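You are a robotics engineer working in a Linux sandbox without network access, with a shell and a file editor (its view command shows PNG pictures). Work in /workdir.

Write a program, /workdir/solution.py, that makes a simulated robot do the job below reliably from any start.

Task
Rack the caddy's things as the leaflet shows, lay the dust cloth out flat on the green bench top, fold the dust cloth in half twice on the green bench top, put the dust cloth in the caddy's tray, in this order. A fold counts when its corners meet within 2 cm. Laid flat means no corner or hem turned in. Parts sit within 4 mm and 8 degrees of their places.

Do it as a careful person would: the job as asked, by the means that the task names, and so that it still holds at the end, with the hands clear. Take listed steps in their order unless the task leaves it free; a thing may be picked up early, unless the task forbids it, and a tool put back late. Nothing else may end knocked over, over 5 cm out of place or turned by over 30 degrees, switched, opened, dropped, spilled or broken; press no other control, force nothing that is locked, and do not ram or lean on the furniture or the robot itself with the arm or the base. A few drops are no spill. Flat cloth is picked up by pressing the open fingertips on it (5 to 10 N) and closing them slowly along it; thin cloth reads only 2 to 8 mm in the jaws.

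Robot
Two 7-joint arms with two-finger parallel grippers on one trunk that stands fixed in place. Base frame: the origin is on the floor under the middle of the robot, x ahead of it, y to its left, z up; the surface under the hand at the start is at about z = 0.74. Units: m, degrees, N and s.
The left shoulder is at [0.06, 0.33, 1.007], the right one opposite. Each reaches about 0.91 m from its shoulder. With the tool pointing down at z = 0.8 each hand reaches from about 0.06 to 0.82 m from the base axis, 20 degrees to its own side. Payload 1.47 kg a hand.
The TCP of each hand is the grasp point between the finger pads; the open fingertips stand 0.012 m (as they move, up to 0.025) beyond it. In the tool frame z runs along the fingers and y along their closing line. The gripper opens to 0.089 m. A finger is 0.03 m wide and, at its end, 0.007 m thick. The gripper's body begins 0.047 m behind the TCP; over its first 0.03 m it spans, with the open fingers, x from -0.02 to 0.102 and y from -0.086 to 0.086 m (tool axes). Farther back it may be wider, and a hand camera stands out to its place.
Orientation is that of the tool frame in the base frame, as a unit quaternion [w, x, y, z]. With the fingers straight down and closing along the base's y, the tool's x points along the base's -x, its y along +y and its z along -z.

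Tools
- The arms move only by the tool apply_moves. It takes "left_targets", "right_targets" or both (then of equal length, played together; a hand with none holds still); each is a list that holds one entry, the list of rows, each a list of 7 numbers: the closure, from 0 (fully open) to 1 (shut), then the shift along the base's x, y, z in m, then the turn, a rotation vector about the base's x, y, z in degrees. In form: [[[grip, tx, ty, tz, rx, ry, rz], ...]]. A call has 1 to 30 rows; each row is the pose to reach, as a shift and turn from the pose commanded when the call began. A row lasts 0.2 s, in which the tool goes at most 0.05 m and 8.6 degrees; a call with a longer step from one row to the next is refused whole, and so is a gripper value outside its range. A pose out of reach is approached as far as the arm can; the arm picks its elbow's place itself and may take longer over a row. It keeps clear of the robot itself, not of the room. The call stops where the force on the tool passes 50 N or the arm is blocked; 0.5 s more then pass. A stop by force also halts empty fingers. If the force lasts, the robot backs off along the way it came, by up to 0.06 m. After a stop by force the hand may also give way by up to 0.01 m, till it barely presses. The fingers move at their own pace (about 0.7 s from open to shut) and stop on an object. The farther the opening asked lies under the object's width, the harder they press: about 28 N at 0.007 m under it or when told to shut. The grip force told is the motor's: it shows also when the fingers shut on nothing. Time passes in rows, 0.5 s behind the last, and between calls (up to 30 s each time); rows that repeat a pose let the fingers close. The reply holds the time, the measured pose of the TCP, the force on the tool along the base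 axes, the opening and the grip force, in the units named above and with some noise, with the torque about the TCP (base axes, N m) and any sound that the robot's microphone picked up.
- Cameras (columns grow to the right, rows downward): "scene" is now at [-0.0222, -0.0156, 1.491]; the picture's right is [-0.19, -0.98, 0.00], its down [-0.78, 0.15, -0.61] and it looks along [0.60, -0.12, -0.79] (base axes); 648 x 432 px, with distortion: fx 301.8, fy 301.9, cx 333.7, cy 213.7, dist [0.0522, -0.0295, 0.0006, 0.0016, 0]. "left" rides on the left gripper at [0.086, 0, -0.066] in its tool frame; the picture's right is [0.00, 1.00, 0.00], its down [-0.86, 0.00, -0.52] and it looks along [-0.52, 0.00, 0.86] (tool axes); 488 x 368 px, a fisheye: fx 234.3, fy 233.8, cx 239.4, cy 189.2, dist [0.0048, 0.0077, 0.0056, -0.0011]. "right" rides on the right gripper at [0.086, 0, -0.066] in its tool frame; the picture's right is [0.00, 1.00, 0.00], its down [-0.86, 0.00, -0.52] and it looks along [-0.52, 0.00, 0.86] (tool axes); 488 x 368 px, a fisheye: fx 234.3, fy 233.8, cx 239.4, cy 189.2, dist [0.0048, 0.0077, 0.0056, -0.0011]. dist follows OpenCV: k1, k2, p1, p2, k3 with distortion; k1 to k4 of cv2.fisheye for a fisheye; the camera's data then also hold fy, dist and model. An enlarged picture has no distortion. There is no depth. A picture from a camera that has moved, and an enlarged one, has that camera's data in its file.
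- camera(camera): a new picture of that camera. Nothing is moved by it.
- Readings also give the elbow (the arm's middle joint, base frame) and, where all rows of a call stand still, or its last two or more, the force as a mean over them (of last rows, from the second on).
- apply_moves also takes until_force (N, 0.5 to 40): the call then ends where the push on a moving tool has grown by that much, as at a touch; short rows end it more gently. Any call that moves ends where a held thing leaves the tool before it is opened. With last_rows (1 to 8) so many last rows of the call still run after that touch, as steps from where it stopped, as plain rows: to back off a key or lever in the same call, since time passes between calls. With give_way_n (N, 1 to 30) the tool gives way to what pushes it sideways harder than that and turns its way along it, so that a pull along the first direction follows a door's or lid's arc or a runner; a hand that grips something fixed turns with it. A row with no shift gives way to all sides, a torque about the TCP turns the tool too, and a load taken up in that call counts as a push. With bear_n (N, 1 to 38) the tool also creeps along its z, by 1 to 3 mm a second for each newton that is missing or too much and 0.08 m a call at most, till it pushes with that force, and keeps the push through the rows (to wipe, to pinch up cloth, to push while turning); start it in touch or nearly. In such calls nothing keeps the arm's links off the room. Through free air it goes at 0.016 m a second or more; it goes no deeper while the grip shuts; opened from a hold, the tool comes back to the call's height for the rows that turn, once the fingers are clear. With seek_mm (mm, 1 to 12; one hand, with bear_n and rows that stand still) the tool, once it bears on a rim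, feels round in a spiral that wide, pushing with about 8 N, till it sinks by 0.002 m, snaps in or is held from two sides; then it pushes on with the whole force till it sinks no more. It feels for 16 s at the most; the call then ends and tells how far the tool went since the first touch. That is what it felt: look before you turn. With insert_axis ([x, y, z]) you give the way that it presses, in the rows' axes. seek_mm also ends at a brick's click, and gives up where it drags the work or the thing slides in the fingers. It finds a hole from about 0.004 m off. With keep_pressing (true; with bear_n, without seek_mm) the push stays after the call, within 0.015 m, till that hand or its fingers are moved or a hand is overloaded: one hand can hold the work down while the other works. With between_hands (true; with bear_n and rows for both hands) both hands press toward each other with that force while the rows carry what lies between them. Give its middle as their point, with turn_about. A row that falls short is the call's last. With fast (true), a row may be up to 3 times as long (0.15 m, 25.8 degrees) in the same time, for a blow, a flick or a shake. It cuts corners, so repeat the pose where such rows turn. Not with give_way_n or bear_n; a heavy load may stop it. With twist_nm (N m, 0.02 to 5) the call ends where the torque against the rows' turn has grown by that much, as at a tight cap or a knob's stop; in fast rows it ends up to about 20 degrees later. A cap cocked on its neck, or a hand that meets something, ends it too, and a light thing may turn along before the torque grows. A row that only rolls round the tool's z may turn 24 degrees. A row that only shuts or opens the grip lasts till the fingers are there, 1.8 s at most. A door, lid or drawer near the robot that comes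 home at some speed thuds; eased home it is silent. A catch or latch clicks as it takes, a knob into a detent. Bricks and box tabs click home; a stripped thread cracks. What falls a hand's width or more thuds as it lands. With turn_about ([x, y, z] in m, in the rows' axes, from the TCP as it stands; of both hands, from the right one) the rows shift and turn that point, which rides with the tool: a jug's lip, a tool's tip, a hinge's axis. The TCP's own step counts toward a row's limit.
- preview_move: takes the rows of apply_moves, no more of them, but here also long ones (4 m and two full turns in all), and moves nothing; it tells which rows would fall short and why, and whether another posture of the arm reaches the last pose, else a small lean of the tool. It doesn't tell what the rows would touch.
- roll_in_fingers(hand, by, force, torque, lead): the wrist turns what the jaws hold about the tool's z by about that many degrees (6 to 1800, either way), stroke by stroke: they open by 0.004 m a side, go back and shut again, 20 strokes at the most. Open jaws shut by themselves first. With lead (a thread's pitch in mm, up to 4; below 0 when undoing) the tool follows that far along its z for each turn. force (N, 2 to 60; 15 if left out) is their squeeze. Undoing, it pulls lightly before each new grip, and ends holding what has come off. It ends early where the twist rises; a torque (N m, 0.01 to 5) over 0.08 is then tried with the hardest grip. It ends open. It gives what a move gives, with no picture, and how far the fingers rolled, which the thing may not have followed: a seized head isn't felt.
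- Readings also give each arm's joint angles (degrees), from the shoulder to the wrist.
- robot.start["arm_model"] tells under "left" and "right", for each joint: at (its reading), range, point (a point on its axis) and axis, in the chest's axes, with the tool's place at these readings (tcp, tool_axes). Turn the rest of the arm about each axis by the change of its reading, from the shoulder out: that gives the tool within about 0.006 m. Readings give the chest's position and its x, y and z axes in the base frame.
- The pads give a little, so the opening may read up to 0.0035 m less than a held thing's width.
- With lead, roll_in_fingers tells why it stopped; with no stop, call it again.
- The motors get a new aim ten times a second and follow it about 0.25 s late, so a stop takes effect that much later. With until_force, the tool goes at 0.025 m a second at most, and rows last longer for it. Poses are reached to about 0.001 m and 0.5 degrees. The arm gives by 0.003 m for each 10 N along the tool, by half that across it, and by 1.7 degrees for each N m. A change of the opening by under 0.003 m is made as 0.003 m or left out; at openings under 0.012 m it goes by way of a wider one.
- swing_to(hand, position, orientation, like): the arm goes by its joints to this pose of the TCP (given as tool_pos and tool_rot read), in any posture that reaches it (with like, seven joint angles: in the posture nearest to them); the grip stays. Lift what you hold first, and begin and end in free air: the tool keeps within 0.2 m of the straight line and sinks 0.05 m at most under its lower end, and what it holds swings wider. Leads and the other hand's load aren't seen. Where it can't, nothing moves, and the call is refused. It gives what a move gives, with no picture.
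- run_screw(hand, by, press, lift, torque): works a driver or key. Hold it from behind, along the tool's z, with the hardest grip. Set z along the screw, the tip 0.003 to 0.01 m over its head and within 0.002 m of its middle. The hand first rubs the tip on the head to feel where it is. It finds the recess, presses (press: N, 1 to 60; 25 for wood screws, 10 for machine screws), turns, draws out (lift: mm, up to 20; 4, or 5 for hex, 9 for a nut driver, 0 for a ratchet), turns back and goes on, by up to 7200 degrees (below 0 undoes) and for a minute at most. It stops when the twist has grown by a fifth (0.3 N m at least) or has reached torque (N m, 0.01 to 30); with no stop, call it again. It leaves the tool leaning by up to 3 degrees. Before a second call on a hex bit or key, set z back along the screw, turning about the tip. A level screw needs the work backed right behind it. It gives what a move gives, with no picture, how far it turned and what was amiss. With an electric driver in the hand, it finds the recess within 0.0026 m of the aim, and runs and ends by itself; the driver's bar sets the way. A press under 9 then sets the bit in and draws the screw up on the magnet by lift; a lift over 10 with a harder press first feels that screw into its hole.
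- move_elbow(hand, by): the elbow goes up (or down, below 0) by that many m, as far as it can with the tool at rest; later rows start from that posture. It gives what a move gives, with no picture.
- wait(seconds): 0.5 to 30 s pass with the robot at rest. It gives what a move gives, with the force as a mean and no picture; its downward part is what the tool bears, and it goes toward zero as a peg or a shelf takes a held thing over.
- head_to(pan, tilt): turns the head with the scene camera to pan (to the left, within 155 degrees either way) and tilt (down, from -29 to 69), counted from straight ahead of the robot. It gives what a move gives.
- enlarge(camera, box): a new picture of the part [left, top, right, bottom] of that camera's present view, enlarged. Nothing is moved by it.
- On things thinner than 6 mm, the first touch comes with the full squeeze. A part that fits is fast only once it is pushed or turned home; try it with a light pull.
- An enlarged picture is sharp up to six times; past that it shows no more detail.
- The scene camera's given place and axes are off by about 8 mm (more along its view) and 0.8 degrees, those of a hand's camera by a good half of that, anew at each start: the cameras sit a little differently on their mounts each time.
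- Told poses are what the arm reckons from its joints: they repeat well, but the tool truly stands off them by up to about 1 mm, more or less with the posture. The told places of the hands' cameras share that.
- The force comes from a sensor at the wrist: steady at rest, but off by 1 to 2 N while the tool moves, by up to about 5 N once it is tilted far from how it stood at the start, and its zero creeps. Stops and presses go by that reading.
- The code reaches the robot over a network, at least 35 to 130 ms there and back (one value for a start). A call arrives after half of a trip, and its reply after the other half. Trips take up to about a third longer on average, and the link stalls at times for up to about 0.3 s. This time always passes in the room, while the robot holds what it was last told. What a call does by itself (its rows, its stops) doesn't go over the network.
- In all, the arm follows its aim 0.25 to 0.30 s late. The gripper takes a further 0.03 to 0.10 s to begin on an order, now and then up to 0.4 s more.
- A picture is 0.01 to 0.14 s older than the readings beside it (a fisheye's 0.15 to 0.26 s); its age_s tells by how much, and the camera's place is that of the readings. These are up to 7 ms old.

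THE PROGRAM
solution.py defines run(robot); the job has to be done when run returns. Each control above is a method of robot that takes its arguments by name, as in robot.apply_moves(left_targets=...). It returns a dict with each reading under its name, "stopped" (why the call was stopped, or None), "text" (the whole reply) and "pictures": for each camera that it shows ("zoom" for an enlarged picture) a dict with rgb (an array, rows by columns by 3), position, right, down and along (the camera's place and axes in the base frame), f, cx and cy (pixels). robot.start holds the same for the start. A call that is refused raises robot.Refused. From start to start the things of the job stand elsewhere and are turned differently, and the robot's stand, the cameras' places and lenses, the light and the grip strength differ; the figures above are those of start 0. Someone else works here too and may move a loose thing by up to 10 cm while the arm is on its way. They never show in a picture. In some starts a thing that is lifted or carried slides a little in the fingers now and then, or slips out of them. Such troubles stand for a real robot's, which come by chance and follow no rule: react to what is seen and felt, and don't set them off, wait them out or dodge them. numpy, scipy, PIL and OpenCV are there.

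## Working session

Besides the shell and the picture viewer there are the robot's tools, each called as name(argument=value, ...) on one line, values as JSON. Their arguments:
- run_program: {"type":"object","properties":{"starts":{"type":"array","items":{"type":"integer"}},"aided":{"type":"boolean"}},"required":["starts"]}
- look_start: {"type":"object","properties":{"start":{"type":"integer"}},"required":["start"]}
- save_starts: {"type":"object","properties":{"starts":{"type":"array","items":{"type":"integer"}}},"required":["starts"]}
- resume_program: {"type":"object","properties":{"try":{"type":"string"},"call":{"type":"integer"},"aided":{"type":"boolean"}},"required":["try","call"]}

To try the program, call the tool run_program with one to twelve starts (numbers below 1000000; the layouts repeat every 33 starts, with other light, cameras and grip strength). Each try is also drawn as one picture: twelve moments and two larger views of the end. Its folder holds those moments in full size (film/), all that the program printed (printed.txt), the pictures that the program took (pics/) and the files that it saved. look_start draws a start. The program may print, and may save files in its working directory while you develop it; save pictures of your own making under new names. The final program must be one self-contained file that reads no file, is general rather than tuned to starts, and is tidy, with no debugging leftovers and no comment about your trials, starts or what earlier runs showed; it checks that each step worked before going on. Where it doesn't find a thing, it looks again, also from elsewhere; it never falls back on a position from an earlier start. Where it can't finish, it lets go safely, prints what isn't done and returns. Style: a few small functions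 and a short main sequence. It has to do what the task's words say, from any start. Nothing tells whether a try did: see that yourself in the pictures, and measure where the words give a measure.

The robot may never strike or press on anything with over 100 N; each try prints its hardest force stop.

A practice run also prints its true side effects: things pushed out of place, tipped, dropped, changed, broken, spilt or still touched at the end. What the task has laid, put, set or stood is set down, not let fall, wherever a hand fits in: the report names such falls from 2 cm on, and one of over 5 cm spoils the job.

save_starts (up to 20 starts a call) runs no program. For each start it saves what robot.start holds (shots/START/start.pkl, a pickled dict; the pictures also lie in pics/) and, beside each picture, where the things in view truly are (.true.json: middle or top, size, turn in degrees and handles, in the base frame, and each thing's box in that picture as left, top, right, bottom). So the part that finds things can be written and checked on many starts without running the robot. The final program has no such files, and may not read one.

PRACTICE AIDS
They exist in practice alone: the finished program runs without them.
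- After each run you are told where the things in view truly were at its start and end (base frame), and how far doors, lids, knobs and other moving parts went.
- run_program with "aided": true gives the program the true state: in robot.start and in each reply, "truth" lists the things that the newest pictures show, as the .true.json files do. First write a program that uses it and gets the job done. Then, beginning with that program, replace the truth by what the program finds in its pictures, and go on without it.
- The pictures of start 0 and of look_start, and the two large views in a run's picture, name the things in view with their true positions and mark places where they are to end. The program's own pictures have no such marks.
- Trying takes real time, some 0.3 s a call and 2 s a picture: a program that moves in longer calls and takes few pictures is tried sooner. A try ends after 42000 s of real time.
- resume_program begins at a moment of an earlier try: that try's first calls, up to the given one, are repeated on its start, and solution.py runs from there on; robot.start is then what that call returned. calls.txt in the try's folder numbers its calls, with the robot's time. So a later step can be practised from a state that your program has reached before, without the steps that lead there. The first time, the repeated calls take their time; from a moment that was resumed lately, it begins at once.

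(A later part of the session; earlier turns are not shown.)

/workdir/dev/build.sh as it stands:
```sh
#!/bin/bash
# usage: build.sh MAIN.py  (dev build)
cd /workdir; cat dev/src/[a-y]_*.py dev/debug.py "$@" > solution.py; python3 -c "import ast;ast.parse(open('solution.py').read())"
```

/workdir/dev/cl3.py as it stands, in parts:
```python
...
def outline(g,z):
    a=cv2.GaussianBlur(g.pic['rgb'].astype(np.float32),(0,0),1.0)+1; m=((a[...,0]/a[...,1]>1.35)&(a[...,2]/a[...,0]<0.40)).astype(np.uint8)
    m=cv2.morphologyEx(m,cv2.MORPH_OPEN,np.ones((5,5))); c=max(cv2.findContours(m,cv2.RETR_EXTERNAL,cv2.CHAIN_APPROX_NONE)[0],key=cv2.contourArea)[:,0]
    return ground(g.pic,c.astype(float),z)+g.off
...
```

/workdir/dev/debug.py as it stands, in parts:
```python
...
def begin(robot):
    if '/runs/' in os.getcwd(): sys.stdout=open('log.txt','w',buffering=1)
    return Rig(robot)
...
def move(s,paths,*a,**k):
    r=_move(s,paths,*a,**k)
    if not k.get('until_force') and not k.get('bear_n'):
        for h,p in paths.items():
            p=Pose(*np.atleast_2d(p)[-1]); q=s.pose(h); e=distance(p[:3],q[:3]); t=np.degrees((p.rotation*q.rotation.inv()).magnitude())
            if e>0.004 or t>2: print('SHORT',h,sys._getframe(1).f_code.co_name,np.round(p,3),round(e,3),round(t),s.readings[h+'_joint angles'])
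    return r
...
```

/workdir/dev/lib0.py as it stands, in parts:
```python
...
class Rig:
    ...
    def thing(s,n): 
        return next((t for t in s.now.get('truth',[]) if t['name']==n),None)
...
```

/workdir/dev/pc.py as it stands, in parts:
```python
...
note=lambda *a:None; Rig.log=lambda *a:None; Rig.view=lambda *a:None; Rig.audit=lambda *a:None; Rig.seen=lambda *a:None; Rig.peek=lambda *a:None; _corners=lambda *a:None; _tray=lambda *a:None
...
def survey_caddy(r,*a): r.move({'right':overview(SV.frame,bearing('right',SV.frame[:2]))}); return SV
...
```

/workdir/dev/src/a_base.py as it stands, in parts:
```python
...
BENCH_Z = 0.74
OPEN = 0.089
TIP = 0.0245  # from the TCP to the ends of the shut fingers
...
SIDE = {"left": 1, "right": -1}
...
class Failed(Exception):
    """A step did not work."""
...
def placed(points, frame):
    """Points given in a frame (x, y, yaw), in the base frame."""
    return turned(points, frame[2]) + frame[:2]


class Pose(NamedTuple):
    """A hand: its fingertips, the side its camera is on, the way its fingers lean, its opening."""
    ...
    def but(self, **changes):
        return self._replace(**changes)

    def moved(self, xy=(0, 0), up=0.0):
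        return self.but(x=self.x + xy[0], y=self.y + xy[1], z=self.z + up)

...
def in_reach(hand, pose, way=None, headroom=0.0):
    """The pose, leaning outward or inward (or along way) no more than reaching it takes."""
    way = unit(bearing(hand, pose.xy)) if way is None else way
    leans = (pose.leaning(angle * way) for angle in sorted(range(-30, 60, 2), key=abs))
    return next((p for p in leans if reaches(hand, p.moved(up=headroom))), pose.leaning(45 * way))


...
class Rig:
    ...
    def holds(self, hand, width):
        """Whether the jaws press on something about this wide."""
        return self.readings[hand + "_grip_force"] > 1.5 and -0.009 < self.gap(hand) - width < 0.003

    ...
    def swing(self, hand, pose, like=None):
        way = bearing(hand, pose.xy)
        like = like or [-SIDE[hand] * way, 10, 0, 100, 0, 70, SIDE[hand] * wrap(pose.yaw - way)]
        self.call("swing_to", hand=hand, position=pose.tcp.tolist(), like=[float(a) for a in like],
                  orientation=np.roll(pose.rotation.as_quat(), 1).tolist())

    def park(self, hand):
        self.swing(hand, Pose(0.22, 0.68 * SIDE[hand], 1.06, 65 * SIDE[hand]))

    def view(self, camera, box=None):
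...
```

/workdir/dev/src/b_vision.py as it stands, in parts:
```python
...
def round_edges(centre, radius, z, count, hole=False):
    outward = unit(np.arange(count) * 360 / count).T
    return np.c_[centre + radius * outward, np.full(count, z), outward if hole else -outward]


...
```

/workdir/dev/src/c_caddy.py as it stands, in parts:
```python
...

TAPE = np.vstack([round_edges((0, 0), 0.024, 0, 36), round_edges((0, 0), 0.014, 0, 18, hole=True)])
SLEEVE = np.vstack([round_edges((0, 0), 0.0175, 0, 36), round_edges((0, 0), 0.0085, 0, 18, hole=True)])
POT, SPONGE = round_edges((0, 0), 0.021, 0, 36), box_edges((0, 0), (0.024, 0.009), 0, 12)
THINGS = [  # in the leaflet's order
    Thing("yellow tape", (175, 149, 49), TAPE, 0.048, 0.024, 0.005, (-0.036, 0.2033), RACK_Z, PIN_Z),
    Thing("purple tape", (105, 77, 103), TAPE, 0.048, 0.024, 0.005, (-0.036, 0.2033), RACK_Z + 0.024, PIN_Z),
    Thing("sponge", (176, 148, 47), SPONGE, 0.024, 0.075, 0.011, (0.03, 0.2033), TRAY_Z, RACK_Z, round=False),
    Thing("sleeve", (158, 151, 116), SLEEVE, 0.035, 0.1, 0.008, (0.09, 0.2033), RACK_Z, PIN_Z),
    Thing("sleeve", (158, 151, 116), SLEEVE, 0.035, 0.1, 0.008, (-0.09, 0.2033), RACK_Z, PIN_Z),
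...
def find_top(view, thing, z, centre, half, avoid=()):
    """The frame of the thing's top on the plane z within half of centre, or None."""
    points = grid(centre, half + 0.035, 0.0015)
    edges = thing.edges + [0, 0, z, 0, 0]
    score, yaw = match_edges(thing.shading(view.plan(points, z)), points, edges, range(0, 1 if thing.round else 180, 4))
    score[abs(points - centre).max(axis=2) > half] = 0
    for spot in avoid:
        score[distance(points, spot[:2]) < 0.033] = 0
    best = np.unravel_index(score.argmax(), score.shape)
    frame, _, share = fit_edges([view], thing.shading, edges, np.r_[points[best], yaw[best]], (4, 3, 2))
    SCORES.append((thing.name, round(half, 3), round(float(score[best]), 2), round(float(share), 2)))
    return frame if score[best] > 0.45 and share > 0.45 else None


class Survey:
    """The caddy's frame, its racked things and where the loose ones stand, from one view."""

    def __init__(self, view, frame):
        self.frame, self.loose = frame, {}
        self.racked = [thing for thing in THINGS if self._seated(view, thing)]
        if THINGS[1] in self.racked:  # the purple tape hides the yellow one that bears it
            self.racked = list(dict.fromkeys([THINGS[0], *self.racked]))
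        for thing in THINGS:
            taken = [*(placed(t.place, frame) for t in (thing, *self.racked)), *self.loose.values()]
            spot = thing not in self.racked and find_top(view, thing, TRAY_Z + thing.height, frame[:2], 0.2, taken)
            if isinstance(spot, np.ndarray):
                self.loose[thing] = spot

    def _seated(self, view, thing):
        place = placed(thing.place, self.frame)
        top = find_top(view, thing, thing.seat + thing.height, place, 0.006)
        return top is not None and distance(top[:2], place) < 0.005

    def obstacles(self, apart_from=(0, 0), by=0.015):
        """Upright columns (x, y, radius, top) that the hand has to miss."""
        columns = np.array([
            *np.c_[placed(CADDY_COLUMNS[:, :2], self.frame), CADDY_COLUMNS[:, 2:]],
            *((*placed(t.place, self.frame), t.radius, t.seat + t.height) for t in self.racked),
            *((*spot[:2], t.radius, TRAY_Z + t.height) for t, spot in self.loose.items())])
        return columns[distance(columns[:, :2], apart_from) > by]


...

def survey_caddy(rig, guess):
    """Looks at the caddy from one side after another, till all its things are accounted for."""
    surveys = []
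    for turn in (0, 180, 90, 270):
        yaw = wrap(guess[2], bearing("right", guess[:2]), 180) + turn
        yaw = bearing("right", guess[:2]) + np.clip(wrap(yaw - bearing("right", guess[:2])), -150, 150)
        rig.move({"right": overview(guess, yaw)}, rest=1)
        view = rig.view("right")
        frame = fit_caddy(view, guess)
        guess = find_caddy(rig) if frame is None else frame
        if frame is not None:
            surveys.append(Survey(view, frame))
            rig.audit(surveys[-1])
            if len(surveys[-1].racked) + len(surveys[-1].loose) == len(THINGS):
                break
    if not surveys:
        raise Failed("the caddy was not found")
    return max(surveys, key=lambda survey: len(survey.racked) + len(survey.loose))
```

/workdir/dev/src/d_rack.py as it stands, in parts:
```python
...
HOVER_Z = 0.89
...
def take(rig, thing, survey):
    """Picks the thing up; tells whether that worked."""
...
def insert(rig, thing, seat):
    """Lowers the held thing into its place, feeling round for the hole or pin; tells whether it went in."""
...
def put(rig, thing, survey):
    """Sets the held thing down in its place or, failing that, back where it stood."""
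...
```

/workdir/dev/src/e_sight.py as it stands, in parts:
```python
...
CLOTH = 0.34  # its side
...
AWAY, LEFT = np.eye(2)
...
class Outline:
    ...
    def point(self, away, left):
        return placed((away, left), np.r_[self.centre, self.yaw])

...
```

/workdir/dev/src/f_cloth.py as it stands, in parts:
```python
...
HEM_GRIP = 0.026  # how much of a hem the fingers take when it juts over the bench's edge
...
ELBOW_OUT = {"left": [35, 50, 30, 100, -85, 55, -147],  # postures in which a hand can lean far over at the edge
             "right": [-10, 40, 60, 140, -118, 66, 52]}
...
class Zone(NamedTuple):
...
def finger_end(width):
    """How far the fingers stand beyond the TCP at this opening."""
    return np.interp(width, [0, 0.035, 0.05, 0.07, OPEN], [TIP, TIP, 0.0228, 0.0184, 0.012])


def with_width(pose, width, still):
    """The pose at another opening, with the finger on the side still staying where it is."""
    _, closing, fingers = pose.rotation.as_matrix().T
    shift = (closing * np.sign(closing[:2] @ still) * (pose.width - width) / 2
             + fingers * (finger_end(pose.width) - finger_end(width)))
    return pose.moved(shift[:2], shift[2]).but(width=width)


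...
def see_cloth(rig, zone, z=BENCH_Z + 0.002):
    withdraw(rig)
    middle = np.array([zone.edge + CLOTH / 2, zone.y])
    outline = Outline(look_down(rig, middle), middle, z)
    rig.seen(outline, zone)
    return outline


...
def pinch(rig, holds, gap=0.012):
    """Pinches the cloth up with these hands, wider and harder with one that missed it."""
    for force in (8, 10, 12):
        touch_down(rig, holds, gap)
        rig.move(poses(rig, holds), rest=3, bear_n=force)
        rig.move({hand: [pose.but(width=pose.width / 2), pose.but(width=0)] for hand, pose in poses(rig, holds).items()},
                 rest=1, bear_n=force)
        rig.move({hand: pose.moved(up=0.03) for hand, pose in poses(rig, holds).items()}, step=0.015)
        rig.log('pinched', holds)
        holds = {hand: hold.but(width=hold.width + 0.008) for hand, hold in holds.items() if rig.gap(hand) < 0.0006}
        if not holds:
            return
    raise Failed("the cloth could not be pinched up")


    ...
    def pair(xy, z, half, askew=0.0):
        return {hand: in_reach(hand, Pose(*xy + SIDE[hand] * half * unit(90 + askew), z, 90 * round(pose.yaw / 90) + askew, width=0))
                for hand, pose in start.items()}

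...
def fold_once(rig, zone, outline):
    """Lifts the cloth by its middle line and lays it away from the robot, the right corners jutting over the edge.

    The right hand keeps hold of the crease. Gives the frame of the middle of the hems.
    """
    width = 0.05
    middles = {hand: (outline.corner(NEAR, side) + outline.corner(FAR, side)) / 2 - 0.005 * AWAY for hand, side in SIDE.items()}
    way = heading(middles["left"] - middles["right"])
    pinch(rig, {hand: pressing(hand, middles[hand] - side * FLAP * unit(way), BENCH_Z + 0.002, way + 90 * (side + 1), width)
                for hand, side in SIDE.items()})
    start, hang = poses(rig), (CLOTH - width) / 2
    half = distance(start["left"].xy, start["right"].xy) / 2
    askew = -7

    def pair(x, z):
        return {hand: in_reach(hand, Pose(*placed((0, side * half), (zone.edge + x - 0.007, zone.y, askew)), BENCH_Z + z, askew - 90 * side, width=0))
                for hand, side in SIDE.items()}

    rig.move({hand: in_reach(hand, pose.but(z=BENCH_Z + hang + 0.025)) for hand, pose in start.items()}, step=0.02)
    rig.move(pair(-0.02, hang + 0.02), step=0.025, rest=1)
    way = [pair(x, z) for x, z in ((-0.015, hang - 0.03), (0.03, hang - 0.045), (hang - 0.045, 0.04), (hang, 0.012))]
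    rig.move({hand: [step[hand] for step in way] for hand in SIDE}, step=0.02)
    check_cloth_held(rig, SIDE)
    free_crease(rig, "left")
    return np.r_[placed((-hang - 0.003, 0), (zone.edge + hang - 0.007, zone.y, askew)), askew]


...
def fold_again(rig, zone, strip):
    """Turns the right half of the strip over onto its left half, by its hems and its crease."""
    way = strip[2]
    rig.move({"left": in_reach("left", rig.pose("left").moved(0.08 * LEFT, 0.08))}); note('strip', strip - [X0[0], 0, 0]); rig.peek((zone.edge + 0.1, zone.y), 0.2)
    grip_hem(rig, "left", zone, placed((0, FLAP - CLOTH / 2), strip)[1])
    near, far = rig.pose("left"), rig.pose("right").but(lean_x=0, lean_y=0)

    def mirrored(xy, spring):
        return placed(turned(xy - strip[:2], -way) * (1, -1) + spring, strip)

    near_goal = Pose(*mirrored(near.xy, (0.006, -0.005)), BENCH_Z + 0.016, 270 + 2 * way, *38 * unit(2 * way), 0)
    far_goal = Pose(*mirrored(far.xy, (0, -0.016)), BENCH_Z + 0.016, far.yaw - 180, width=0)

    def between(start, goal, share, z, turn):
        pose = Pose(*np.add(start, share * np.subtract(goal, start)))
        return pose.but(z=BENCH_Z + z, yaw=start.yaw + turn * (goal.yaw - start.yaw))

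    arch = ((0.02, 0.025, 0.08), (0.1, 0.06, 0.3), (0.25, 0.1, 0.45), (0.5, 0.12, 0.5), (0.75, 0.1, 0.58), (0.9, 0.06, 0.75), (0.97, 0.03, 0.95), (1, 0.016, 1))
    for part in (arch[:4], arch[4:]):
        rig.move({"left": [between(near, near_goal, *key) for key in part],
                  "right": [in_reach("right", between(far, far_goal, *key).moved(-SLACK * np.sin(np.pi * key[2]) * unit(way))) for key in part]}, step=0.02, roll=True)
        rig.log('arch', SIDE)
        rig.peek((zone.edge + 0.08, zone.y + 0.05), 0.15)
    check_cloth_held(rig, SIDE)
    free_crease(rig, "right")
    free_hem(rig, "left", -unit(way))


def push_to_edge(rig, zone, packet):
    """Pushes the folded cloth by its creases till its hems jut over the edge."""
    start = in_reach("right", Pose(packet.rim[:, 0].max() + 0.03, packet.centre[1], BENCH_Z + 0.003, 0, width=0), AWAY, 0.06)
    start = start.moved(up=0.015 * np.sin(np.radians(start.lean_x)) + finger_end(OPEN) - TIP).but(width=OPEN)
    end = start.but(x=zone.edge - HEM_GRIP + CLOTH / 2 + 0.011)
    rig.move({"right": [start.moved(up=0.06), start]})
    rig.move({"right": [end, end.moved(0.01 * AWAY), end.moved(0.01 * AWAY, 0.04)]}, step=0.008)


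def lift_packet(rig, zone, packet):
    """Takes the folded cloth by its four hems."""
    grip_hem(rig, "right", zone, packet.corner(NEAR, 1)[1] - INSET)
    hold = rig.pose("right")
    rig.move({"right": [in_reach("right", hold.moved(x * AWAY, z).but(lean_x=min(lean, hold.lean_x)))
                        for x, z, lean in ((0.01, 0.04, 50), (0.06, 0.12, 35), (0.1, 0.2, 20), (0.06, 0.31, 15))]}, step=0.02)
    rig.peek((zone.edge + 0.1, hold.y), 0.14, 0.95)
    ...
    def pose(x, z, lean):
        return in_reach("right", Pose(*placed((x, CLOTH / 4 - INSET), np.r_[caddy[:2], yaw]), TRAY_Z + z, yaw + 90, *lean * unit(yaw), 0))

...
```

```bash
cd /workdir; cat dev/src/d_rack.py dev/src/e_sight.py; cat dev/debug.py
```

```text
# ------------------------------------------------- sliding the caddy, racking

GRIP_DEPTH = 0.015  # of the fingertips under a thing's top
HOVER_Z = 0.89
HEADROOM = 0.018  # under a carried thing, which may slide down in the fingers
NUDGES = 0.0015 * np.array([(0, 0), (1, 0), (-1, 0), (0, 1), (0, -1), (1, 1), (-1, 1), (-1, -1), (1, -1), (2, 0), (-2, 0)])


def gaps(pose, obstacles, load=None):
    """How far each part of the upright hand, and its load, is beside and over each column."""
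    jaw = pose.width / 2
    parts = [(0, 0.015, 0.015, jaw + 0.012), (0.02, 0.015, 0.015, jaw + 0.02),  # height over the tips, back, front, side
             (0.04, 0.02, 0.02, jaw + 0.035), (0.071, 0.02, 0.102, 0.086), (0.1, 0.04, 0.11, 0.086)]
    if load:
        parts.append((GRIP_DEPTH - load.height, load.radius, load.radius, load.width / 2))
    rise, back, front, side = np.array(parts).T[..., None]
    x, y = turned(obstacles[:, :2] - pose.xy, -pose.yaw).T
    return np.hypot(x - x.clip(-back, front), y - y.clip(-side, side)) - obstacles[:, 2], pose.z + rise - obstacles[:, 3]


def clearance(pose, obstacles):
    return np.maximum(*gaps(pose, obstacles)).min()


def clearest(pose, turns, obstacles, like):
    """The pose, turned so that the hand has room and then so that its yaw is near like."""
    poses = [pose.but(yaw=wrap(pose.yaw + turn, bearing("right", pose.xy))) for turn in turns]
    return max((p for p in poses if abs(p.yaw - bearing("right", p.xy)) < 168),
               key=lambda p: min(clearance(p, obstacles), 0.012) - 1e-5 * abs(p.yaw - like))


def wall_hold(survey, shift):
    """A free hold on the tray's wall from which a pull by shift turns the caddy least."""
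    def cost(pose):
        arm = pose.xy - placed(CADDY_MIDDLE, survey.frame)
        room = min(clearance(pose, survey.obstacles()[len(CADDY_COLUMNS):]), 0.008)
        out_of_reach = sum(not reaches("right", pose.moved(part * shift, 0.06)) for part in (0, 0.3, 1))
        return abs(arm @ unit(heading(shift) + 90)) - 20 * room + out_of_reach

    walls = [w for w in edges_at(CADDY_WALLS, survey.frame)[(CADDY_WALLS[:, 1] < 0.09) & (abs(CADDY_WALLS[:, :2]).min(axis=1) < 0.09)]]
    return min((Pose(*w[:2], 0.762, heading(w[3:]) + turn, width=0.022) for w in walls for turn in (-90, 90)), key=cost)


def slide_caddy(rig, survey, goal):
    """Slides the caddy, unturned, till its origin is at the goal; gives the survey made there."""
    for _ in range(4):
        shift = goal - survey.frame[:2]
        if distance(shift, 0) < 0.012:
            return survey
        hold = wall_hold(survey, shift)
        rig.move({"right": [in_reach("right", hold.but(z=HOVER_Z + 0.02))]}, rest=1)
        frame = fit_caddy(rig.view("right"), survey.frame)
        if frame is not None and distance(frame[:2], survey.frame[:2]) < 0.004:
            rig.move({"right": [hold.moved(up=0.06), hold.moved(up=0.022)]})
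            if not rig.move({"right": hold}, until_force=5):
                rig.grip("right", 0)
                rig.log(f'wall {turned(hold.xy - frame[:2], -frame[2])} shift {shift} lever {(hold.xy - placed(CADDY_MIDDLE, frame)) @ unit(heading(shift) + 90):.3f}')
                if rig.holds("right", 0.008):
                    rig.move({"right": hold.but(width=0).moved(shift)}, step=0.012)
                    rig.log('slid')
            rig.let_go("right", hold.width, HOVER_Z + 0.02)
        survey = survey_caddy(rig, survey.frame + np.r_[rig.pose("right").xy - hold.xy, 0])
    raise Failed("the caddy could not be slid to its place")


def racking_spot(survey, bench_edge):
    """The nearest spot, nearer or to the right, where the upright hand reaches all over the caddy."""
    places = placed([thing.place for thing in THINGS], survey.frame)
    spots = np.vstack([places, *(spot[:2] for spot in survey.loose.values())])

    def cost(shift):
        too_far = distance(spots + shift, SHOULDER["right"][:2]).max() - 0.685
        overhang = bench_edge - shift[0] - min(placed(CADDY_MIDDLE, survey.frame)[0] - 0.08, places[:, 0].min() + 0.02)
        return distance(shift, 0) + 10 * max(too_far, 0) + 20 * max(overhang, 0)

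    return survey.frame[:2] + min(-grid((0.15, 0.15), 0.15, 0.005).reshape(-1, 2), key=cost)


def take(rig, thing, survey):
    """Picks the thing up; tells whether that worked."""
    spot, top = survey.loose[thing], TRAY_Z + thing.height
    hold = Pose(*spot[:2], top - GRIP_DEPTH, spot[2], width=thing.width + 0.014)
    hold = clearest(hold, range(0, 360, 5 if thing.round else 180), survey.obstacles(spot[:2]), rig.pose("right").yaw)
    note('take', thing.name, 'room', clearance(hold, survey.obstacles(spot[:2])), 'yaw', wrap(hold.yaw - survey.frame[2]))
    rig.move({"right": in_reach("right", hold.moved(-CAMERA_OFFSET * unit(hold.yaw)).but(z=HOVER_Z))}, rest=1)
    seen = find_top(rig.view("right"), thing, top, spot[:2], 0.01)
    if seen is None or distance(seen[:2], spot[:2]) > 0.008:
        note('NOT WHERE SEEN', SCORES[-1])
        return False
    rig.check(thing, seen)
    hold = hold.but(x=seen[0], y=seen[1], yaw=hold.yaw if thing.round else wrap(seen[2], hold.yaw, 180))
    rig.move({"right": [hold.but(z=HOVER_Z), hold.but(z=top + 0.012)]})
    if not rig.move({"right": hold}, until_force=5):
        rig.grip("right", thing.width - thing.squeeze)
        rig.log('gripped')
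        if rig.holds("right", thing.width):
            return True
    rig.let_go("right", hold.width, HOVER_Z)
    return False


def carry(rig, thing, end, obstacles):
    """Carries the held thing to over this pose, on the way that lets it stay lowest."""
    start = rig.pose("right").moved(up=0.015)

    def way(via):
        poses = [Pose(*p).but(z=start.z) for p in (*np.linspace(start, via, 9), *np.linspace(via, end, 9)[1:])]
        lifts = [np.max(HEADROOM - over, where=beside < 0.006, initial=0) for beside, over in (gaps(p, obstacles, thing) for p in poses)]
        lifts = np.maximum.accumulate([0, *lifts[1:], end.z - start.z])
        return [p.moved(up=lift) for k, p in enumerate(poses) for lift in lifts[k:k + 2]]

    def cost(poses):
        return distance(np.diff(poses, axis=0)[:, :2], 0) @ (np.array(poses)[1:, 2] - start.z + 0.03) ** 3

    vias = [start.but(x=x, y=y, yaw=yaw) for x, y in grid((start.xy + end.xy) / 2, 0.09, 0.0125).reshape(-1, 2)
            for yaw in np.linspace(start.yaw, end.yaw, 3) if reaches("right", Pose(x, y, end.z, yaw))]
    poses = min(map(way, vias), key=cost)
    rig.move({"right": [p for p, q in zip(poses, [None, *poses]) if p != q]}, step=0.025, rest=1)


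def insert(rig, thing, seat):
    """Lowers the held thing into its place, feeling round for the hole or pin; tells whether it went in."""
    entry = seat.moved(up=thing.entry - thing.seat)
    rim = entry.z + 0.003
    for nudge in turned(NUDGES, seat.yaw):
        if not rig.holds("right", thing.width):
            note('LOST')
            return False
        now = rig.pose("right")
        rig.move({"right": [now.moved(up=0.004), entry.moved(nudge).but(z=min(now.z + 0.004, entry.z + HEADROOM))]})
        if not rig.move({"right": entry.moved(nudge, -0.006)}, step=0.002, until_force=3):
            rig.move({"right": seat.moved(nudge, -0.002)}, until_force=6)
        rig.log(f'insert {nudge} {(rig.pose("right").z - seat.z) * 1000:.1f}')
        if rig.pose("right").z < min(rim - 0.0085, seat.z + 0.02):
            return True
        rim = rig.pose("right").z
        if rim > entry.z + 0.005:  # it has slid in the fingers
            break
    return False


def put(rig, thing, survey):
    """Sets the held thing down in its place or, failing that, back where it stood."""
    origin, place = rig.pose("right"), placed(thing.place, survey.frame)
    seat = Pose(*place, thing.seat + thing.height - GRIP_DEPTH, survey.frame[2], width=thing.width + 0.01)
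    seat = clearest(seat, range(0, 360, 5 if thing.round else 180), survey.obstacles(place), origin.yaw)
    note('put', thing.name, 'room', clearance(seat, survey.obstacles(place)), 'yaw', wrap(seat.yaw - survey.frame[2]))
    seat = seat.but(width=origin.width)
    carry(rig, thing, seat.moved(up=thing.entry - thing.seat + HEADROOM), survey.obstacles(origin.xy))
    rig.log('carried')
    frame = fit_caddy(rig.view("right"), survey.frame)
    shift = np.zeros(2) if frame is None else placed(thing.place, frame) - place
    note('held None (x)', shift * 1000)
    rig.check(thing, np.r_[rig.pose("right").xy, 0])
    if not insert(rig, thing, seat.moved(0.7 * shift)) and rig.holds("right", thing.width):
        note('PUT BACK')
        carry(rig, thing, origin.moved(up=HEADROOM), survey.obstacles(origin.xy))
        rig.move({"right": origin.moved(up=-0.012)}, step=0.002, until_force=3)
    rig.let_go("right", thing.width + 0.01, HOVER_Z)


def rack_things(rig, survey):
    """Racks the things in the leaflet's order; gives the last survey."""
    for _ in range(2 * len(THINGS)):
        thing = next((thing for thing in THINGS if thing not in survey.racked), None)
        if thing is None:
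            return survey
        if thing not in survey.loose:
            raise Failed(f"the {thing.name} was not found")
        if take(rig, thing, survey):
            put(rig, thing, survey)
        survey = survey_caddy(rig, survey.frame)
    raise Failed("not all things could be racked")


# --------------------------------------------------------- seeing the cloth

CLOTH = 0.34  # its side
CLOTH_COLOUR = (170, 102, 32)
AWAY, LEFT = np.eye(2)
NEAR, FAR = -1, 1


class Outline:
    """The cloth's outline on the plane z: its area, its corners and the rectangle of its sides."""

    def __init__(self, view, centre, z):
        points = grid(centre, 0.35, 0.001)
        mask = likeness(cv2.GaussianBlur(view.plan(points, z), (0, 0), 1.0), CLOTH_COLOUR, 0.42) > 0.5
        mask = cv2.morphologyEx(mask.astype(np.uint8), cv2.MORPH_OPEN, np.ones((5, 5)))
        contour = max(cv2.findContours(mask, cv2.RETR_EXTERNAL, cv2.CHAIN_APPROX_NONE)[0], key=cv2.contourArea, default=None)
        self.area = 0 if contour is None else cv2.contourArea(contour) * 1e-6
        if self.area < 0.1 * CLOTH ** 2:
            raise Failed("the cloth was not found")
        self.rim = points[0, 0] + 0.001 * contour[:, 0]
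        middle, _, angle = cv2.minAreaRect(contour)
        box = np.r_[points[0, 0] + 0.001 * np.array(middle), wrap(angle, 0, 90)]
        local = turned(self.rim - box[:2], -box[2])
        central = abs(local) < 0.7 * local.max(axis=0)
        sides = np.array([[np.median(local[central[:, 1 - k] & (sign * local[:, k] > 0), k]) for k in (0, 1)] for sign in (-1, 1)])
        self.centre, self.yaw, self.size = placed(sides.mean(axis=0), box), box[2], sides[1] - sides[0]

    def point(self, away, left):
        return placed((away, left), np.r_[self.centre, self.yaw])

    def corner(self, end, side):
        return self.rim[np.argmax(self.rim @ turned((end, 1.3 * side), self.yaw))]

    def dent(self):
        """How far the worst corner or hem falls short of the spread cloth's."""
        local = abs(turned(self.rim - self.centre, -self.yaw))
        corners = [distance(self.rim, self.point(end * CLOTH / 2, side * CLOTH / 2)).min() for end in (-1, 1) for side in (-1, 1)]
        return max(CLOTH / 2 - local.max(axis=1).min(), *corners, *(CLOTH - self.size))


def bench_edge(view, y):
    """Where the bench's green top begins."""
    points = grid((0.45, y), (0.27, 0.2), 0.001)
    green = np.percentile(likeness(view.plan(points, BENCH_Z), BENCH_COLOUR, 0.19), 70, axis=0) > 0.5
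    first = np.flatnonzero(np.convolve(green, np.ones(20), "valid") == 20)
    if not first.size:
        raise Failed("the bench was not found")
    return points[0, first[0], 0] + 0.007


def nearest_obstacle(view, zone):
    """The nearest point where the bare bench ends behind the zone."""
    points = grid((zone.edge + 0.35, zone.y), (0.1, CLOTH / 2 + 0.015), 0.002)
    covered = likeness(cv2.GaussianBlur(view.plan(points, BENCH_Z), (0, 0), 1.0), BENCH_COLOUR, 0.19) < 0.5
    covered = cv2.erode(covered.astype(np.uint8), np.ones((13, 3), np.uint8), anchor=(0, 6))
    covered[:, -1] = 1
    row = covered.argmax(axis=1).argmin()
    return points[row, covered[row].argmax()]

import os,sys
np.set_printoptions(suppress=True,precision=4,linewidth=200)
START=int('0'+''.join(c for c in os.getcwd().split('start')[-1].split('_')[0] if c.isdigit()))
def note(*a): print(*[round(float(x),4) if isinstance(x,(float,np.floating)) else x for x in a])
def _log(s,tag='',hands=('right',)):
    r=s.readings; print(f"{tag} t={r['t']}",*[f"{h[0]}:{np.round(s.pose(h)[:3],4).tolist()} {np.round(s.pose(h)[3:6]).tolist()} F{r[h+'_contact_force']} T{r[h+'_torque']} w{r[h+'_gripper_width']} g{r[h+'_grip_force']}" for h in hands],r.get('sound',''))
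def _true(s,n): return [t for t in s.readings.get('truth',[]) if t['name']==n]
def _check(s,thing,spot):
    c=[t for t in s.readings.get('truth',[]) if all(w in t['name'] for w in thing.name.split())]
    if c: t=min(c,key=lambda t:distance(t['centre'][:2],spot[:2])); print('  truth',thing.name,'off',((spot[:2]-t['centre'][:2])*1000).round(1),'top',t['foot_top_z'][1],'tip',round(s.pose('right').z,4),'tilt',t['tilt'],'yaw',t['yaw'])
Rig.log=_log; Rig.true=_true; Rig.check=_check
_call=Rig.call
def call(s,tool,**k):
    r=_call(s,tool,**k)
    if r.get('stopped') and 'as much as' not in r['stopped']: print('STOPPED',r['stopped'][:120])
    return r
Rig.call=call
def begin(robot):
    if '/runs/' in os.getcwd(): sys.stdout=open('log.txt','w',buffering=1)
    return Rig(robot)
SCORES=[]
def _items(s): return [t for t in s.readings.get('truth',[]) if any(w in t['name'] for w in('pot','tape','sleeve','sponge')) and 'goal' not in t['name']]
def _audit(s,sv):
    print('survey t',s.readings['t'],'racked',len(sv.racked),'loose',len(sv.loose),' '.join(f"{n[:2]}{'?' if h>0.1 else ''}:{a}/{b}" for n,h,a,b in SCORES if a>0.3)); SCORES.clear()
    T=s.true("caddy's tray")
    if T:
        f=np.r_[T[0]['top'][:2],T[0]['yaw']]; print('  cerr',((sv.frame-f)[:2]*1000).round(1),round(wrap(sv.frame[2]-f[2]),1),'items',' '.join(f"{t['name'][:2]}{tuple(int(round(x)) for x in turned(t['centre'][:2]-f[:2],-f[2])*1000)}".replace(' ','')+(f"T{t['tilt']}" if t['tilt']>3 else '') for t in sorted(_items(s),key=lambda t:t['name'])))
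        for th,sp in sv.loose.items():
            c=[t for t in _items(s) if all(w in t['name'] for w in th.name.split())]
            e=min([distance(t['centre'][:2],sp[:2]) for t in c],default=9)
            if e>0.006: print('  WRONG',th.name,round(e,4))
Rig.audit=_audit
def _corners(s,tag):
    T=s.true('dust cloth')
    if T:
        C=np.array(T[0]['own_corners']); x0=X0[0]
        print(' ',tag,'true',((C-[x0,0,.74])*1000).round().astype(int).tolist(),'top',T[0]['top_z'],'open',T[0]['lies_open'],'spread',round(1000*max(distance(a[:2],b[:2]) for a in C for b in C)))
def _seen(s,o,zone):
    print('seen t',s.readings['t'],'c',((o.centre-[X0[0],0])*1000).round(),'size',(o.size*1000).round(),'yaw',round(o.yaw,1),'area',round(o.area/CLOTH**2,3),'dent',round(o.dent()*1000)); _corners(s,'')
def _peek(s,xy,r,z=0.76):
    if not hasattr(s,'head'): s.head=s.view('scene')
    X=np.r_[xy,z]; u,v=s.head.pixels(X); k=302*r/distance(X,s.head.position)
    s.call('enlarge',camera='scene',box=[int(max(0,u-1.5*k)),int(max(0,v-k)),int(min(648,u+1.5*k)),int(min(432,v+k))]); _corners(s,'peek')
X0=[0]; Rig.seen=_seen; Rig.peek=_peek
_move=Rig.move
def move(s,paths,*a,**k):
    r=_move(s,paths,*a,**k)
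    if not k.get('until_force') and not k.get('bear_n'):
        for h,p in paths.items():
            p=Pose(*np.atleast_2d(p)[-1]); q=s.pose(h); e=distance(p[:3],q[:3]); t=np.degrees((p.rotation*q.rotation.inv()).magnitude())
            if e>0.004 or t>2: print('SHORT',h,sys._getframe(1).f_code.co_name,np.round(p,3),round(e,3),round(t),s.readings[h+'_joint angles'])
    return r
Rig.move=move
def _tray(s,tag):
    T=s.true('dust cloth'); K=s.true("caddy's tray")
    if T and K:
        C=np.array(T[0]['own_corners']); L=np.c_[turned(C[:,:2]-K[0]['top'][:2],-K[0]['yaw']),C[:,2]-.746]
        print(tag,'t',s.readings['t'],'true',(L*1000).round().astype(int).tolist(),'top',T[0]['top_z'],'open',T[0]['lies_open'],'spread',round(1000*max(distance(a,b) for a in C for b in C)))
```

```bash
cd /workdir; cp dev/src/f_cloth.py dev/f_cloth_021.py; python3 - <<'E'
import re
def sub(f,a,b,n=1):
    s=open(f).read(); assert s.count(a)>=1,(f,a); open(f,'w').write(s.replace(a,b) if n==0 else s.replace(a,b,n))
c='dev/src/c_caddy.py'
sub(c,"round_edges((0, 0), 0.024, 0, 36), round_edges((0, 0), 0.014, 0, 18","round_edges((0, 0), 0.0234, 0, 36), round_edges((0, 0), 0.0146, 0, 18")
sub(c,"round_edges((0, 0), 0.0175, 0, 36), round_edges((0, 0), 0.0085, 0, 18","round_edges((0, 0), 0.0177, 0, 36), round_edges((0, 0), 0.008, 0, 18")
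sub(c,"round_edges((0, 0), 0.021, 0, 36)","round_edges((0, 0), 0.0204, 0, 36)")
sub(c,"score[best] > 0.45 and share > 0.45","score[best] > 0.45 and share > 0.35")
sub(c,'''    """The caddy's frame, its racked things and where the loose ones stand, from one view."""

    def __init__(self, view, frame):''','''    """The caddy's frame, its racked things and where the loose ones stand, from one view.

    What was racked before counts as racked unless it is seen elsewhere.
    """

    def __init__(self, view, frame, racked_before):''')
sub(c,"        for thing in THINGS:\n            taken","        for thing in sorted(THINGS, key=racked_before.__contains__):\n            taken")
sub(c,"for t in (thing, *self.racked))","for t in (thing, *self.racked, *racked_before))")
sub(c,"                self.loose[thing] = spot\n","""                self.loose[thing] = spot
        self.seen = len(self.racked) + len(self.loose)
        self.racked += [thing for thing in racked_before if thing not in (*self.racked, *self.loose)]
""")
sub(c,"def survey_caddy(rig, guess):","def survey_caddy(rig, guess, racked=()):")
sub(c,"""Survey(view, frame))
            rig.audit(surveys[-1])
            if len(surveys[-1].racked) + len(surveys[-1].loose) == len(THINGS):""","""Survey(view, frame, racked))
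            rig.audit(surveys[-1])
            racked = surveys[-1].racked
            if surveys[-1].seen == len(THINGS):""")
sub(c,"max(surveys, key=lambda survey: len(survey.racked) + len(survey.loose))","max(surveys, key=lambda survey: (len(survey.racked) + len(survey.loose), survey.seen))")
d='dev/src/d_rack.py'
sub(d,"np.r_[rig.pose(\"right\").xy - hold.xy, 0])","np.r_[rig.pose(\"right\").xy - hold.xy, 0], survey.racked)")
sub(d,'''failing that, back where it stood."""''','''failing that, back where it stood; tells whether it went in."""''')
sub(d,'''    if not insert(rig, thing, seat.moved(0.7 * shift)) and rig.holds("right", thing.width):''','''    seated = insert(rig, thing, seat.moved(0.7 * shift))
    if not seated and rig.holds("right", thing.width):''')
sub(d,'''thing.width + 0.01, HOVER_Z)
''','''thing.width + 0.01, HOVER_Z)
    return seated
''')
sub(d,'''        if take(rig, thing, survey):
            put(rig, thing, survey)
        survey = survey_caddy(rig, survey.frame)''','''        seated = take(rig, thing, survey) and put(rig, thing, survey)
        survey = survey_caddy(rig, survey.frame, survey.racked + [thing] * seated)''')
f='dev/src/f_cloth.py'
sub(f,"rest=1, bear_n=force)","rest=4, bear_n=force)")
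sub(f,'''    def pair(x, z):
        return {hand: in_reach(hand, Pose(*placed((0, side * half), (zone.edge + x - 0.007, zone.y, askew)), BENCH_Z + z, askew - 90 * side, width=0))''','''    def pair(x, z, yaw):
        return {hand: in_reach(hand, Pose(*placed((0, side * half), (zone.edge + x - 0.007, zone.y, yaw)), BENCH_Z + z, yaw - 90 * side, width=0))''')
sub(f,"rig.move(pair(-0.02, hang + 0.02), step","rig.move(pair(-0.025, hang + 0.02, 0), step")
sub(f,"way = [pair(x, z) for x, z in ((-0.015, hang - 0.03), (0.03, hang - 0.045), (hang - 0.045, 0.04), (hang, 0.012))]",
 "way = [pair(*key) for key in ((-0.022, hang - 0.03, 0), (0.03, hang - 0.045, 0), (hang - 0.045, 0.04, askew), (hang, 0.012, askew))]")
sub(f,"arch = ((0.02, 0.025, 0.08), (0.1, 0.06, 0.3), (0.25, 0.1, 0.45), (0.5, 0.12, 0.5), (0.75, 0.1, 0.58), (0.9, 0.06, 0.75), (0.97, 0.03, 0.95), (1, 0.016, 1))",
 "arch = ARCH")
sub(f,'''def push_to_edge(rig, zone, packet):
    """Pushes the folded cloth by its creases till its hems jut over the edge."""
    start = in_reach("right", Pose(packet.rim[:, 0].max() + 0.03, packet.centre[1], BENCH_Z + 0.003, 0, width=0), AWAY, 0.06)
    start = start.moved(up=0.015 * np.sin(np.radians(start.lean_x)) + finger_end(OPEN) - TIP).but(width=OPEN)
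    end = start.but(x=zone.edge - HEM_GRIP + CLOTH / 2 + 0.011)
    rig.move({"right": [start.moved(up=0.06), start]})
    rig.move({"right": [end, end.moved(0.01 * AWAY), end.moved(0.01 * AWAY, 0.04)]}, step=0.008)
''','''def push_to_edge(rig, zone, packet):
    """Pushes the folded cloth by its creases till its hems jut over the edge; gives its outline."""
    end = zone.edge - HEM_GRIP + CLOTH / 2 + 0.004
    for _ in range(3):
        start = in_reach("right", Pose(packet.rim[:, 0].max() + 0.03, packet.centre[1] + 0.012, BENCH_Z + 0.003, 0, width=0), AWAY, 0.06)
        start = start.moved(up=0.015 * np.sin(np.radians(start.lean_x)) + finger_end(OPEN) - TIP).but(width=OPEN)
        rig.move({"right": [start.moved(up=0.06), start]})
        rig.move({"right": [start.but(x=end), start.but(x=end + 0.01), start.but(x=end + 0.01).moved(up=0.04)]}, step=0.008)
        packet = see_cloth(rig, zone, 0.746)
        jut = zone.edge - packet.point(-packet.size[0] / 2, 0.03)[0]; note('jut', jut)
        if jut > HEM_GRIP - 0.002:
            return packet
        end -= HEM_GRIP + 0.004 - jut
    raise Failed("the folded cloth would not slide to the edge")
''')
g='dev/src/g_job.py'
sub(g,'''    push_to_edge(rig, zone, packet)
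    survey = survey_caddy(rig, survey.frame)
    packet = see_cloth(rig, zone, 0.746); note('PUSHED')
''','''    survey = survey_caddy(rig, survey.frame, survey.racked)
    packet = push_to_edge(rig, zone, packet); note('PUSHED')
''')
E
cat dev/br.py; sed -n 1,60p dev/kcheck.py; cat dev/pc.py
```

```text
"""br.py RUN [starts] [v]: one-glance log of whole runs"""
import sys,glob,re,json,numpy as np
run=sys.argv[1]; sel=sys.argv[2].split(',') if len(sys.argv)>2 and sys.argv[2] else None; verbose=len(sys.argv)>3
def rel(l):
    C=np.array(json.loads(re.search(r'true (\[\[.*?\]\])',l)[1])); sp=max(np.linalg.norm(a-b) for a in C for b in C)
    f=lambda v:f'{v[0]},{v[1]}'+(f',z{v[2]}' if abs(v[2])>9 else '')
    if sp>300 and np.linalg.norm(C[0]-C[1])<100: return f'[{f(C[1])} {f(C[0]-C[1])} | {f(C[2])} {f(C[3]-C[2])}]'
    if sp>300: return 'flat'
    return f'[{f(C[1])}: {f(C[0]-C[1])} {f(C[2]-C[1])} {f(C[3]-C[1])}]={sp:.0f}'
for d in sorted(glob.glob(f'/workdir/runs/{run}_start*'),key=lambda d:(open(d+'/log.txt').readline(),d)):
    s=d.split('start')[1]
    if sel and s not in sel: continue
    L=open(d+'/log.txt').read().split('\n'); out=[f'== {s}({int(s)%33}) '+(L[0][8:] if L[0].startswith('VAR') else '')]; last=''; seen=''; stage=''
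    takes=sum(l.startswith('take') for l in L); ins=sum(l.startswith('insert') for l in L); out.append(f'take{takes} ins{ins}')
    for l in L:
        if re.match(r'(RACKING FAILED|FAILED|PUT BACK|LOST|NOT WHERE|STOPPED|Traceback|NOTE)',l): out.append('!'+re.sub(r'STOPPED ','',l)[:70])
        elif l.startswith('nudged'): out.append('nudged')
        elif l.startswith('taut'): out.append('lay')
        elif l.startswith('seen'): seen=l; out.append('d'+l.split('dent ')[1]) if not stage else 0
        elif l.startswith('strip'): stage='strip'; out.append('\n  strip '+str((np.array(re.findall(r'-?[\d.]+',l),float)[:2]*1000).round().astype(int)))
        elif l.startswith('lay yaw'): out.append('lay%d/%d/%d'%tuple(map(float,re.findall(r'-?[\d.]+',l))))
        elif re.match(r'  peek',l):
            if stage=='strip': out.append(rel(l)); stage='fold'
            elif verbose: out.append('p'+rel(l))
        elif re.match(r'  hem true',l) and verbose: out.append('h'+rel(l))
        elif re.match(r'   ?true',l): last=l
        elif l in('FOLD2','PUSHED'): out.append(('\n  ' if l=='FOLD2' else '')+l[0]+(rel(last) if last else '')+' '+re.sub(r'[ .]+',' ',re.search(r'size \[(.*?)\]',seen)[1]).strip().replace(' ','x'))
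        elif re.match('INTRAY|HOME',l): out.append(l[0]+(rel(l) if l[0]=='I' else '='+l.split()[-1])+' o'+re.search(r'open 0(\S+)',l)[1])
    print(*out)
"""Kinematic check of solution.py with perception stubbed by the given patch file."""
import sys,os; sys.path.insert(0,'/workdir/dev')
from fake import *
for i in map(int,sys.argv[2:]):
    os.makedirs(f'/tmp/f/start{i}',exist_ok=True);os.chdir(f'/tmp/f/start{i}');ns={};exec(open('/workdir/solution.py').read(),ns);f=Fake(i);ns['F']=f;exec(open(sys.argv[1]).read(),ns);ns['run'](f);print(i,'t',round(f.r['t']),'calls',f.calls,'bad',f.bad)
import types
note=lambda *a:None; Rig.log=lambda *a:None; Rig.view=lambda *a:None; Rig.audit=lambda *a:None; Rig.seen=lambda *a:None; Rig.peek=lambda *a:None; _corners=lambda *a:None; _tray=lambda *a:None
Rig.gap=lambda *a:0.003; Rig.holds=lambda *a:True
T=[t for t in F.r['truth'] if t['name']=="caddy's tray"][0]; fr=np.r_[T['top'][:2],T['yaw']]
CL=[t for t in F.r['truth'] if t['name']=="dust cloth"][0]; HC=np.array(CL['own_corners'])[:,:2]; x0=[t for t in F.r['truth'] if t['name']=="green bench top"][0]['top'][0]-.32
SV=types.SimpleNamespace(frame=fr,loose={i:placed(p,fr) for i,p in enumerate([(.073,.073),(-.073,.073),(.073,-.073),(-.073,-.073)])})
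find_caddy=lambda r:(r.swing('right',overview(fr,bearing('right',fr[:2]))),fr)[1]; calibrate=lambda r,f:f; bench_edge=lambda *a:x0; rack_things=lambda r,s:s
def survey_caddy(r,*a): r.move({'right':overview(SV.frame,bearing('right',SV.frame[:2]))}); return SV
def slide_caddy(r,s,g): SV.frame=np.r_[g,fr[2]]; return SV
NO=[0]
def nearest_obstacle(v,z):
    NO[0]+=1; Z[0]=z; return np.array([x0+(.33 if NO[0]==1 else .4),z.y+.1])
N=[0]; Z=[0]
def init(s,v,c,z):
    k=N[0]; N[0]+=1; s.area=.1
    if k<2: s.centre=HC.mean(0); s.yaw=heading(HC[0]-HC[1]); s.size=np.array([.2,.2]); s.rim=HC; return
    cx,cy,a,b,t=[(.1,0,.32,.34,0),(.176,0,.34,.34,0),(.085,.095,.17,.17,-6),(.055,.095,.17,.17,0)][k-2]
    s.centre=np.array([x0+cx,Z[0].y+cy]); s.yaw=t; s.size=np.array([a,b]); s.rim=s.centre+turned(s.size/2*np.array([(1,1),(1,-1),(-1,-1),(-1,1)]),t)
Outline.__init__=init
_mv=Rig.move
def mv(s,p,*a,**k):
    b=F.bad; F.bad=min(F.bad,0); r=_mv(s,p,*a,**k)
    if F.bad: print('   in',sys._getframe(1).f_code.co_name,sys._getframe(2).f_code.co_name,F.bad)
    F.bad+=b; return r or 'until_force' in k
Rig.move=mv
_pr=pressing
def pressing(*a):
    p=_pr(*a)
    if abs(p.yaw-a[3])>1 or np.hypot(p.lean_x,p.lean_y)>40: print('PRESS',START,a[0],round(p.yaw-a[3]),round(np.hypot(p.lean_x,p.lean_y)))
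    return p
```

```bash
cd /workdir; cat > dev/m_14.py <<'E'
ARCH=None;INSET=.065;SLACK=.012
def run(robot):
    rig=begin(robot); rig.park('left'); rig.park('right')
    edge=.25
    for hand,y in(('left',-.187),('right',.06)):
      for lean,dip in((35,-.042),(35,-.03),(28,-.042),(28,-.034),(22,-.042),(22,-.034)):
        hold = Pose(edge - 0.004, y, BENCH_Z + 0.002, 90, lean, 0, 0)
        wide = with_width(hold, 0.085, -AWAY)
        try:
            rig.swing(hand, wide.moved((-0.02, 0.03 * SIDE[hand]), 0.1), ELBOW_OUT[hand])
            rig.move({hand: [wide.moved(x * AWAY, z) for x, z in ((-0.03, 0.07), (-0.03, -0.02), (-0.018, dip), (-0.002, dip))]}, step=0.02)
            note(hand,lean,dip,'ok',rig.readings[hand+'_joint angles'],rig.readings[hand+'_contact_force'])
            rig.move({hand:[wide.moved(-.01*AWAY,-.01),wide.moved(up=.08)]})
        except Failed as e:
            note(hand,lean,dip,str(e)[:150],np.round(np.subtract(rig.pose(hand),wide)[:3],3)); 
            rig.move({hand:rig.pose(hand).moved(up=.08)})
      rig.park(hand)
E
dev/build.sh dev/m_14.py
```

```text
(no output)
```

run_program(starts=[14], aided=true)

```text
start 14: the program ran to its end; ended at 70 s after 39 calls; force stops 0; side effects: none; picture: runs/022_start14/film.png
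truly, at the start (base frame, m): blue tester pot middle [0.634, -0.598, 0.774], turned 94.0 degrees; green tester pot middle [0.488, -0.608, 0.774], turned 94.0 degrees; red tester pot middle [0.478, -0.462, 0.774], turned 94.0 degrees; roller sleeve middle [0.551, -0.457, 0.796], turned 4.0 degrees; roller sleeve middle [0.624, -0.452, 0.796], turned 4.0 degrees; yellow edging tape middle [0.516, -0.533, 0.758], turned 4.0 degrees; purple edging tape middle [0.596, -0.527, 0.758], turned 4.0 degrees; sanding sponge middle [0.561, -0.603, 0.783], turned -86.0 degrees; dust cloth middle [0.44, 0.288, 0.757], its own corners [[0.544, 0.405, 0.745], [0.335, 0.383, 0.745], [0.323, 0.18, 0.755], [0.551, 0.196, 0.745]], 43% lying open; green bench top top [0.571, 0.03, 0.74], turned -90.0 degrees; caddy's tray top [0.556, -0.53, 0.746], turned 4.0 degrees; leaflet middle [0.72, 0.08, 0.873], turned -94.0 degrees; cloth tray middle [0.441, 0.286, 0.748], turned -85.0 degrees; paint caddy middle [0.552, -0.473, 0.775], turned 4.0 degrees
truly, at the end (base frame, m): blue tester pot middle [0.634, -0.598, 0.774], turned 94.0 degrees; green tester pot middle [0.488, -0.608, 0.774], turned 94.0 degrees; red tester pot middle [0.478, -0.462, 0.774], turned 94.0 degrees; roller sleeve middle [0.551, -0.457, 0.796], turned 4.0 degrees; roller sleeve middle [0.624, -0.452, 0.796], turned 4.0 degrees; yellow edging tape middle [0.516, -0.533, 0.758], turned 4.0 degrees; purple edging tape middle [0.596, -0.527, 0.758], turned 4.0 degrees; sanding sponge middle [0.561, -0.603, 0.783], turned -86.0 degrees; dust cloth middle [0.44, 0.288, 0.757], its own corners [[0.544, 0.405, 0.745], [0.335, 0.383, 0.745], [0.323, 0.18, 0.755], [0.551, 0.196, 0.745]], 43% lying open; green bench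 top top [0.571, 0.03, 0.74], turned -90.0 degrees; caddy's tray top [0.556, -0.53, 0.746], turned 4.0 degrees
```

```bash
cd /workdir; cut -c1-250 runs/022_start14/log.txt
```

```text
SHORT left run [ 0.285 -0.187  0.715 90.    35.     0.     0.085] 0.14 0 [30.8, 26.1, 55.7, 116.5, -65.8, 65.2, -147.4]
left 35 -0.042 ok [30.8, 26.1, 55.7, 116.5, -65.8, 65.2, -147.4] [-0.2, 0.6, -1.4]
SHORT left run [ 0.287 -0.187  0.837 90.    35.     0.     0.085] 0.03 0 [37.1, 35.4, 48.9, 110.6, -72.7, 65.4, -145.0]
left 35 -0.03 swing_to was refused: it found no way there; nothing moved [-0.003 -0.     0.05 ]
SHORT left run [ 0.284 -0.187  0.887 89.83  35.23   0.112  0.085] 0.08 0 [37.1, 35.5, 48.9, 110.5, -72.7, 65.4, -145.0]
SHORT left run [ 0.287 -0.187  0.71  90.    28.     0.     0.085] 0.133 0 [28.7, 28.2, 55.6, 114.6, -61.3, 61.8, -152.7]
left 28 -0.042 ok [28.7, 28.2, 55.6, 114.6, -61.3, 61.8, -152.7] [-0.4, 0.4, -1.1]
SHORT left run [ 0.289 -0.187  0.832 90.    28.     0.     0.085] 0.012 0 [31.6, 33.5, 51.2, 109.8, -64.3, 61.1, -153.2]
SHORT left run [ 0.287 -0.187  0.718 90.    28.     0.     0.085] 0.126 0 [29.5, 27.7, 54.6, 114.4, -60.5, 61.6, -153.0]
left 28 -0.034 ok [29.5, 27.7, 54.6, 114.4, -60.5, 61.6, -153.0] [-0.1, 0.4, -0.9]
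SHORT left run [ 0.289 -0.187  0.832 90.    28.     0.     0.085] 0.01 0 [31.4, 33.5, 51.5, 109.9, -64.8, 61.4, -153.3]
SHORT left run [ 0.288 -0.187  0.706 90.    22.     0.     0.085] 0.123 0 [27.3, 32.8, 56.2, 111.4, -58.7, 60.6, -156.1]
left 22 -0.042 ok [27.3, 32.8, 56.2, 111.4, -58.7, 60.6, -156.1] [-0.3, 0.2, -0.7]
SHORT left run [ 0.288 -0.187  0.714 90.    22.     0.     0.085] 0.114 0 [27.2, 32.9, 56.4, 111.5, -59.0, 60.7, -156.2]
left 22 -0.034 ok [27.2, 32.9, 56.4, 111.5, -59.0, 60.7, -156.2] [0.0, 0.4, -0.7]
SHORT right run [ 0.285  0.06   0.715 90.    35.     0.     0.085] 0.028 0 [10.2, 45.7, 69.1, 136.4, -93.8, 72.6, 53.2]
right 35 -0.042 ok [10.2, 45.7, 69.1, 136.4, -93.8, 72.6, 53.2] [0.0, -0.2, 0.5]
right 35 -0.03 ok [8.5, 45.7, 67.3, 135.4, -95.7, 70.7, 50.9] [0.0, -0.3, 0.0]
right 28 -0.042 ok [7.3, 45.3, 63.9, 133.7, -92.7, 62.5, 46.4] [0.3, 0.2, 0.1]
right 28 -0.034 ok [6.0, 44.3, 65.2, 134.1, -91.6, 62.1, 45.4] [0.1, -0.1, 0.4]
right 22 -0.042 ok [-8.9, 87.1, 84.0, 134.2, -110.6, 97.0, 35.5] [0.6, -2.8, 7.6]
right 22 -0.034 ok [-8.4, 81.0, 82.9, 133.8, -106.3, 91.8, 36.5] [0.0, 0.1, 0.7]
```

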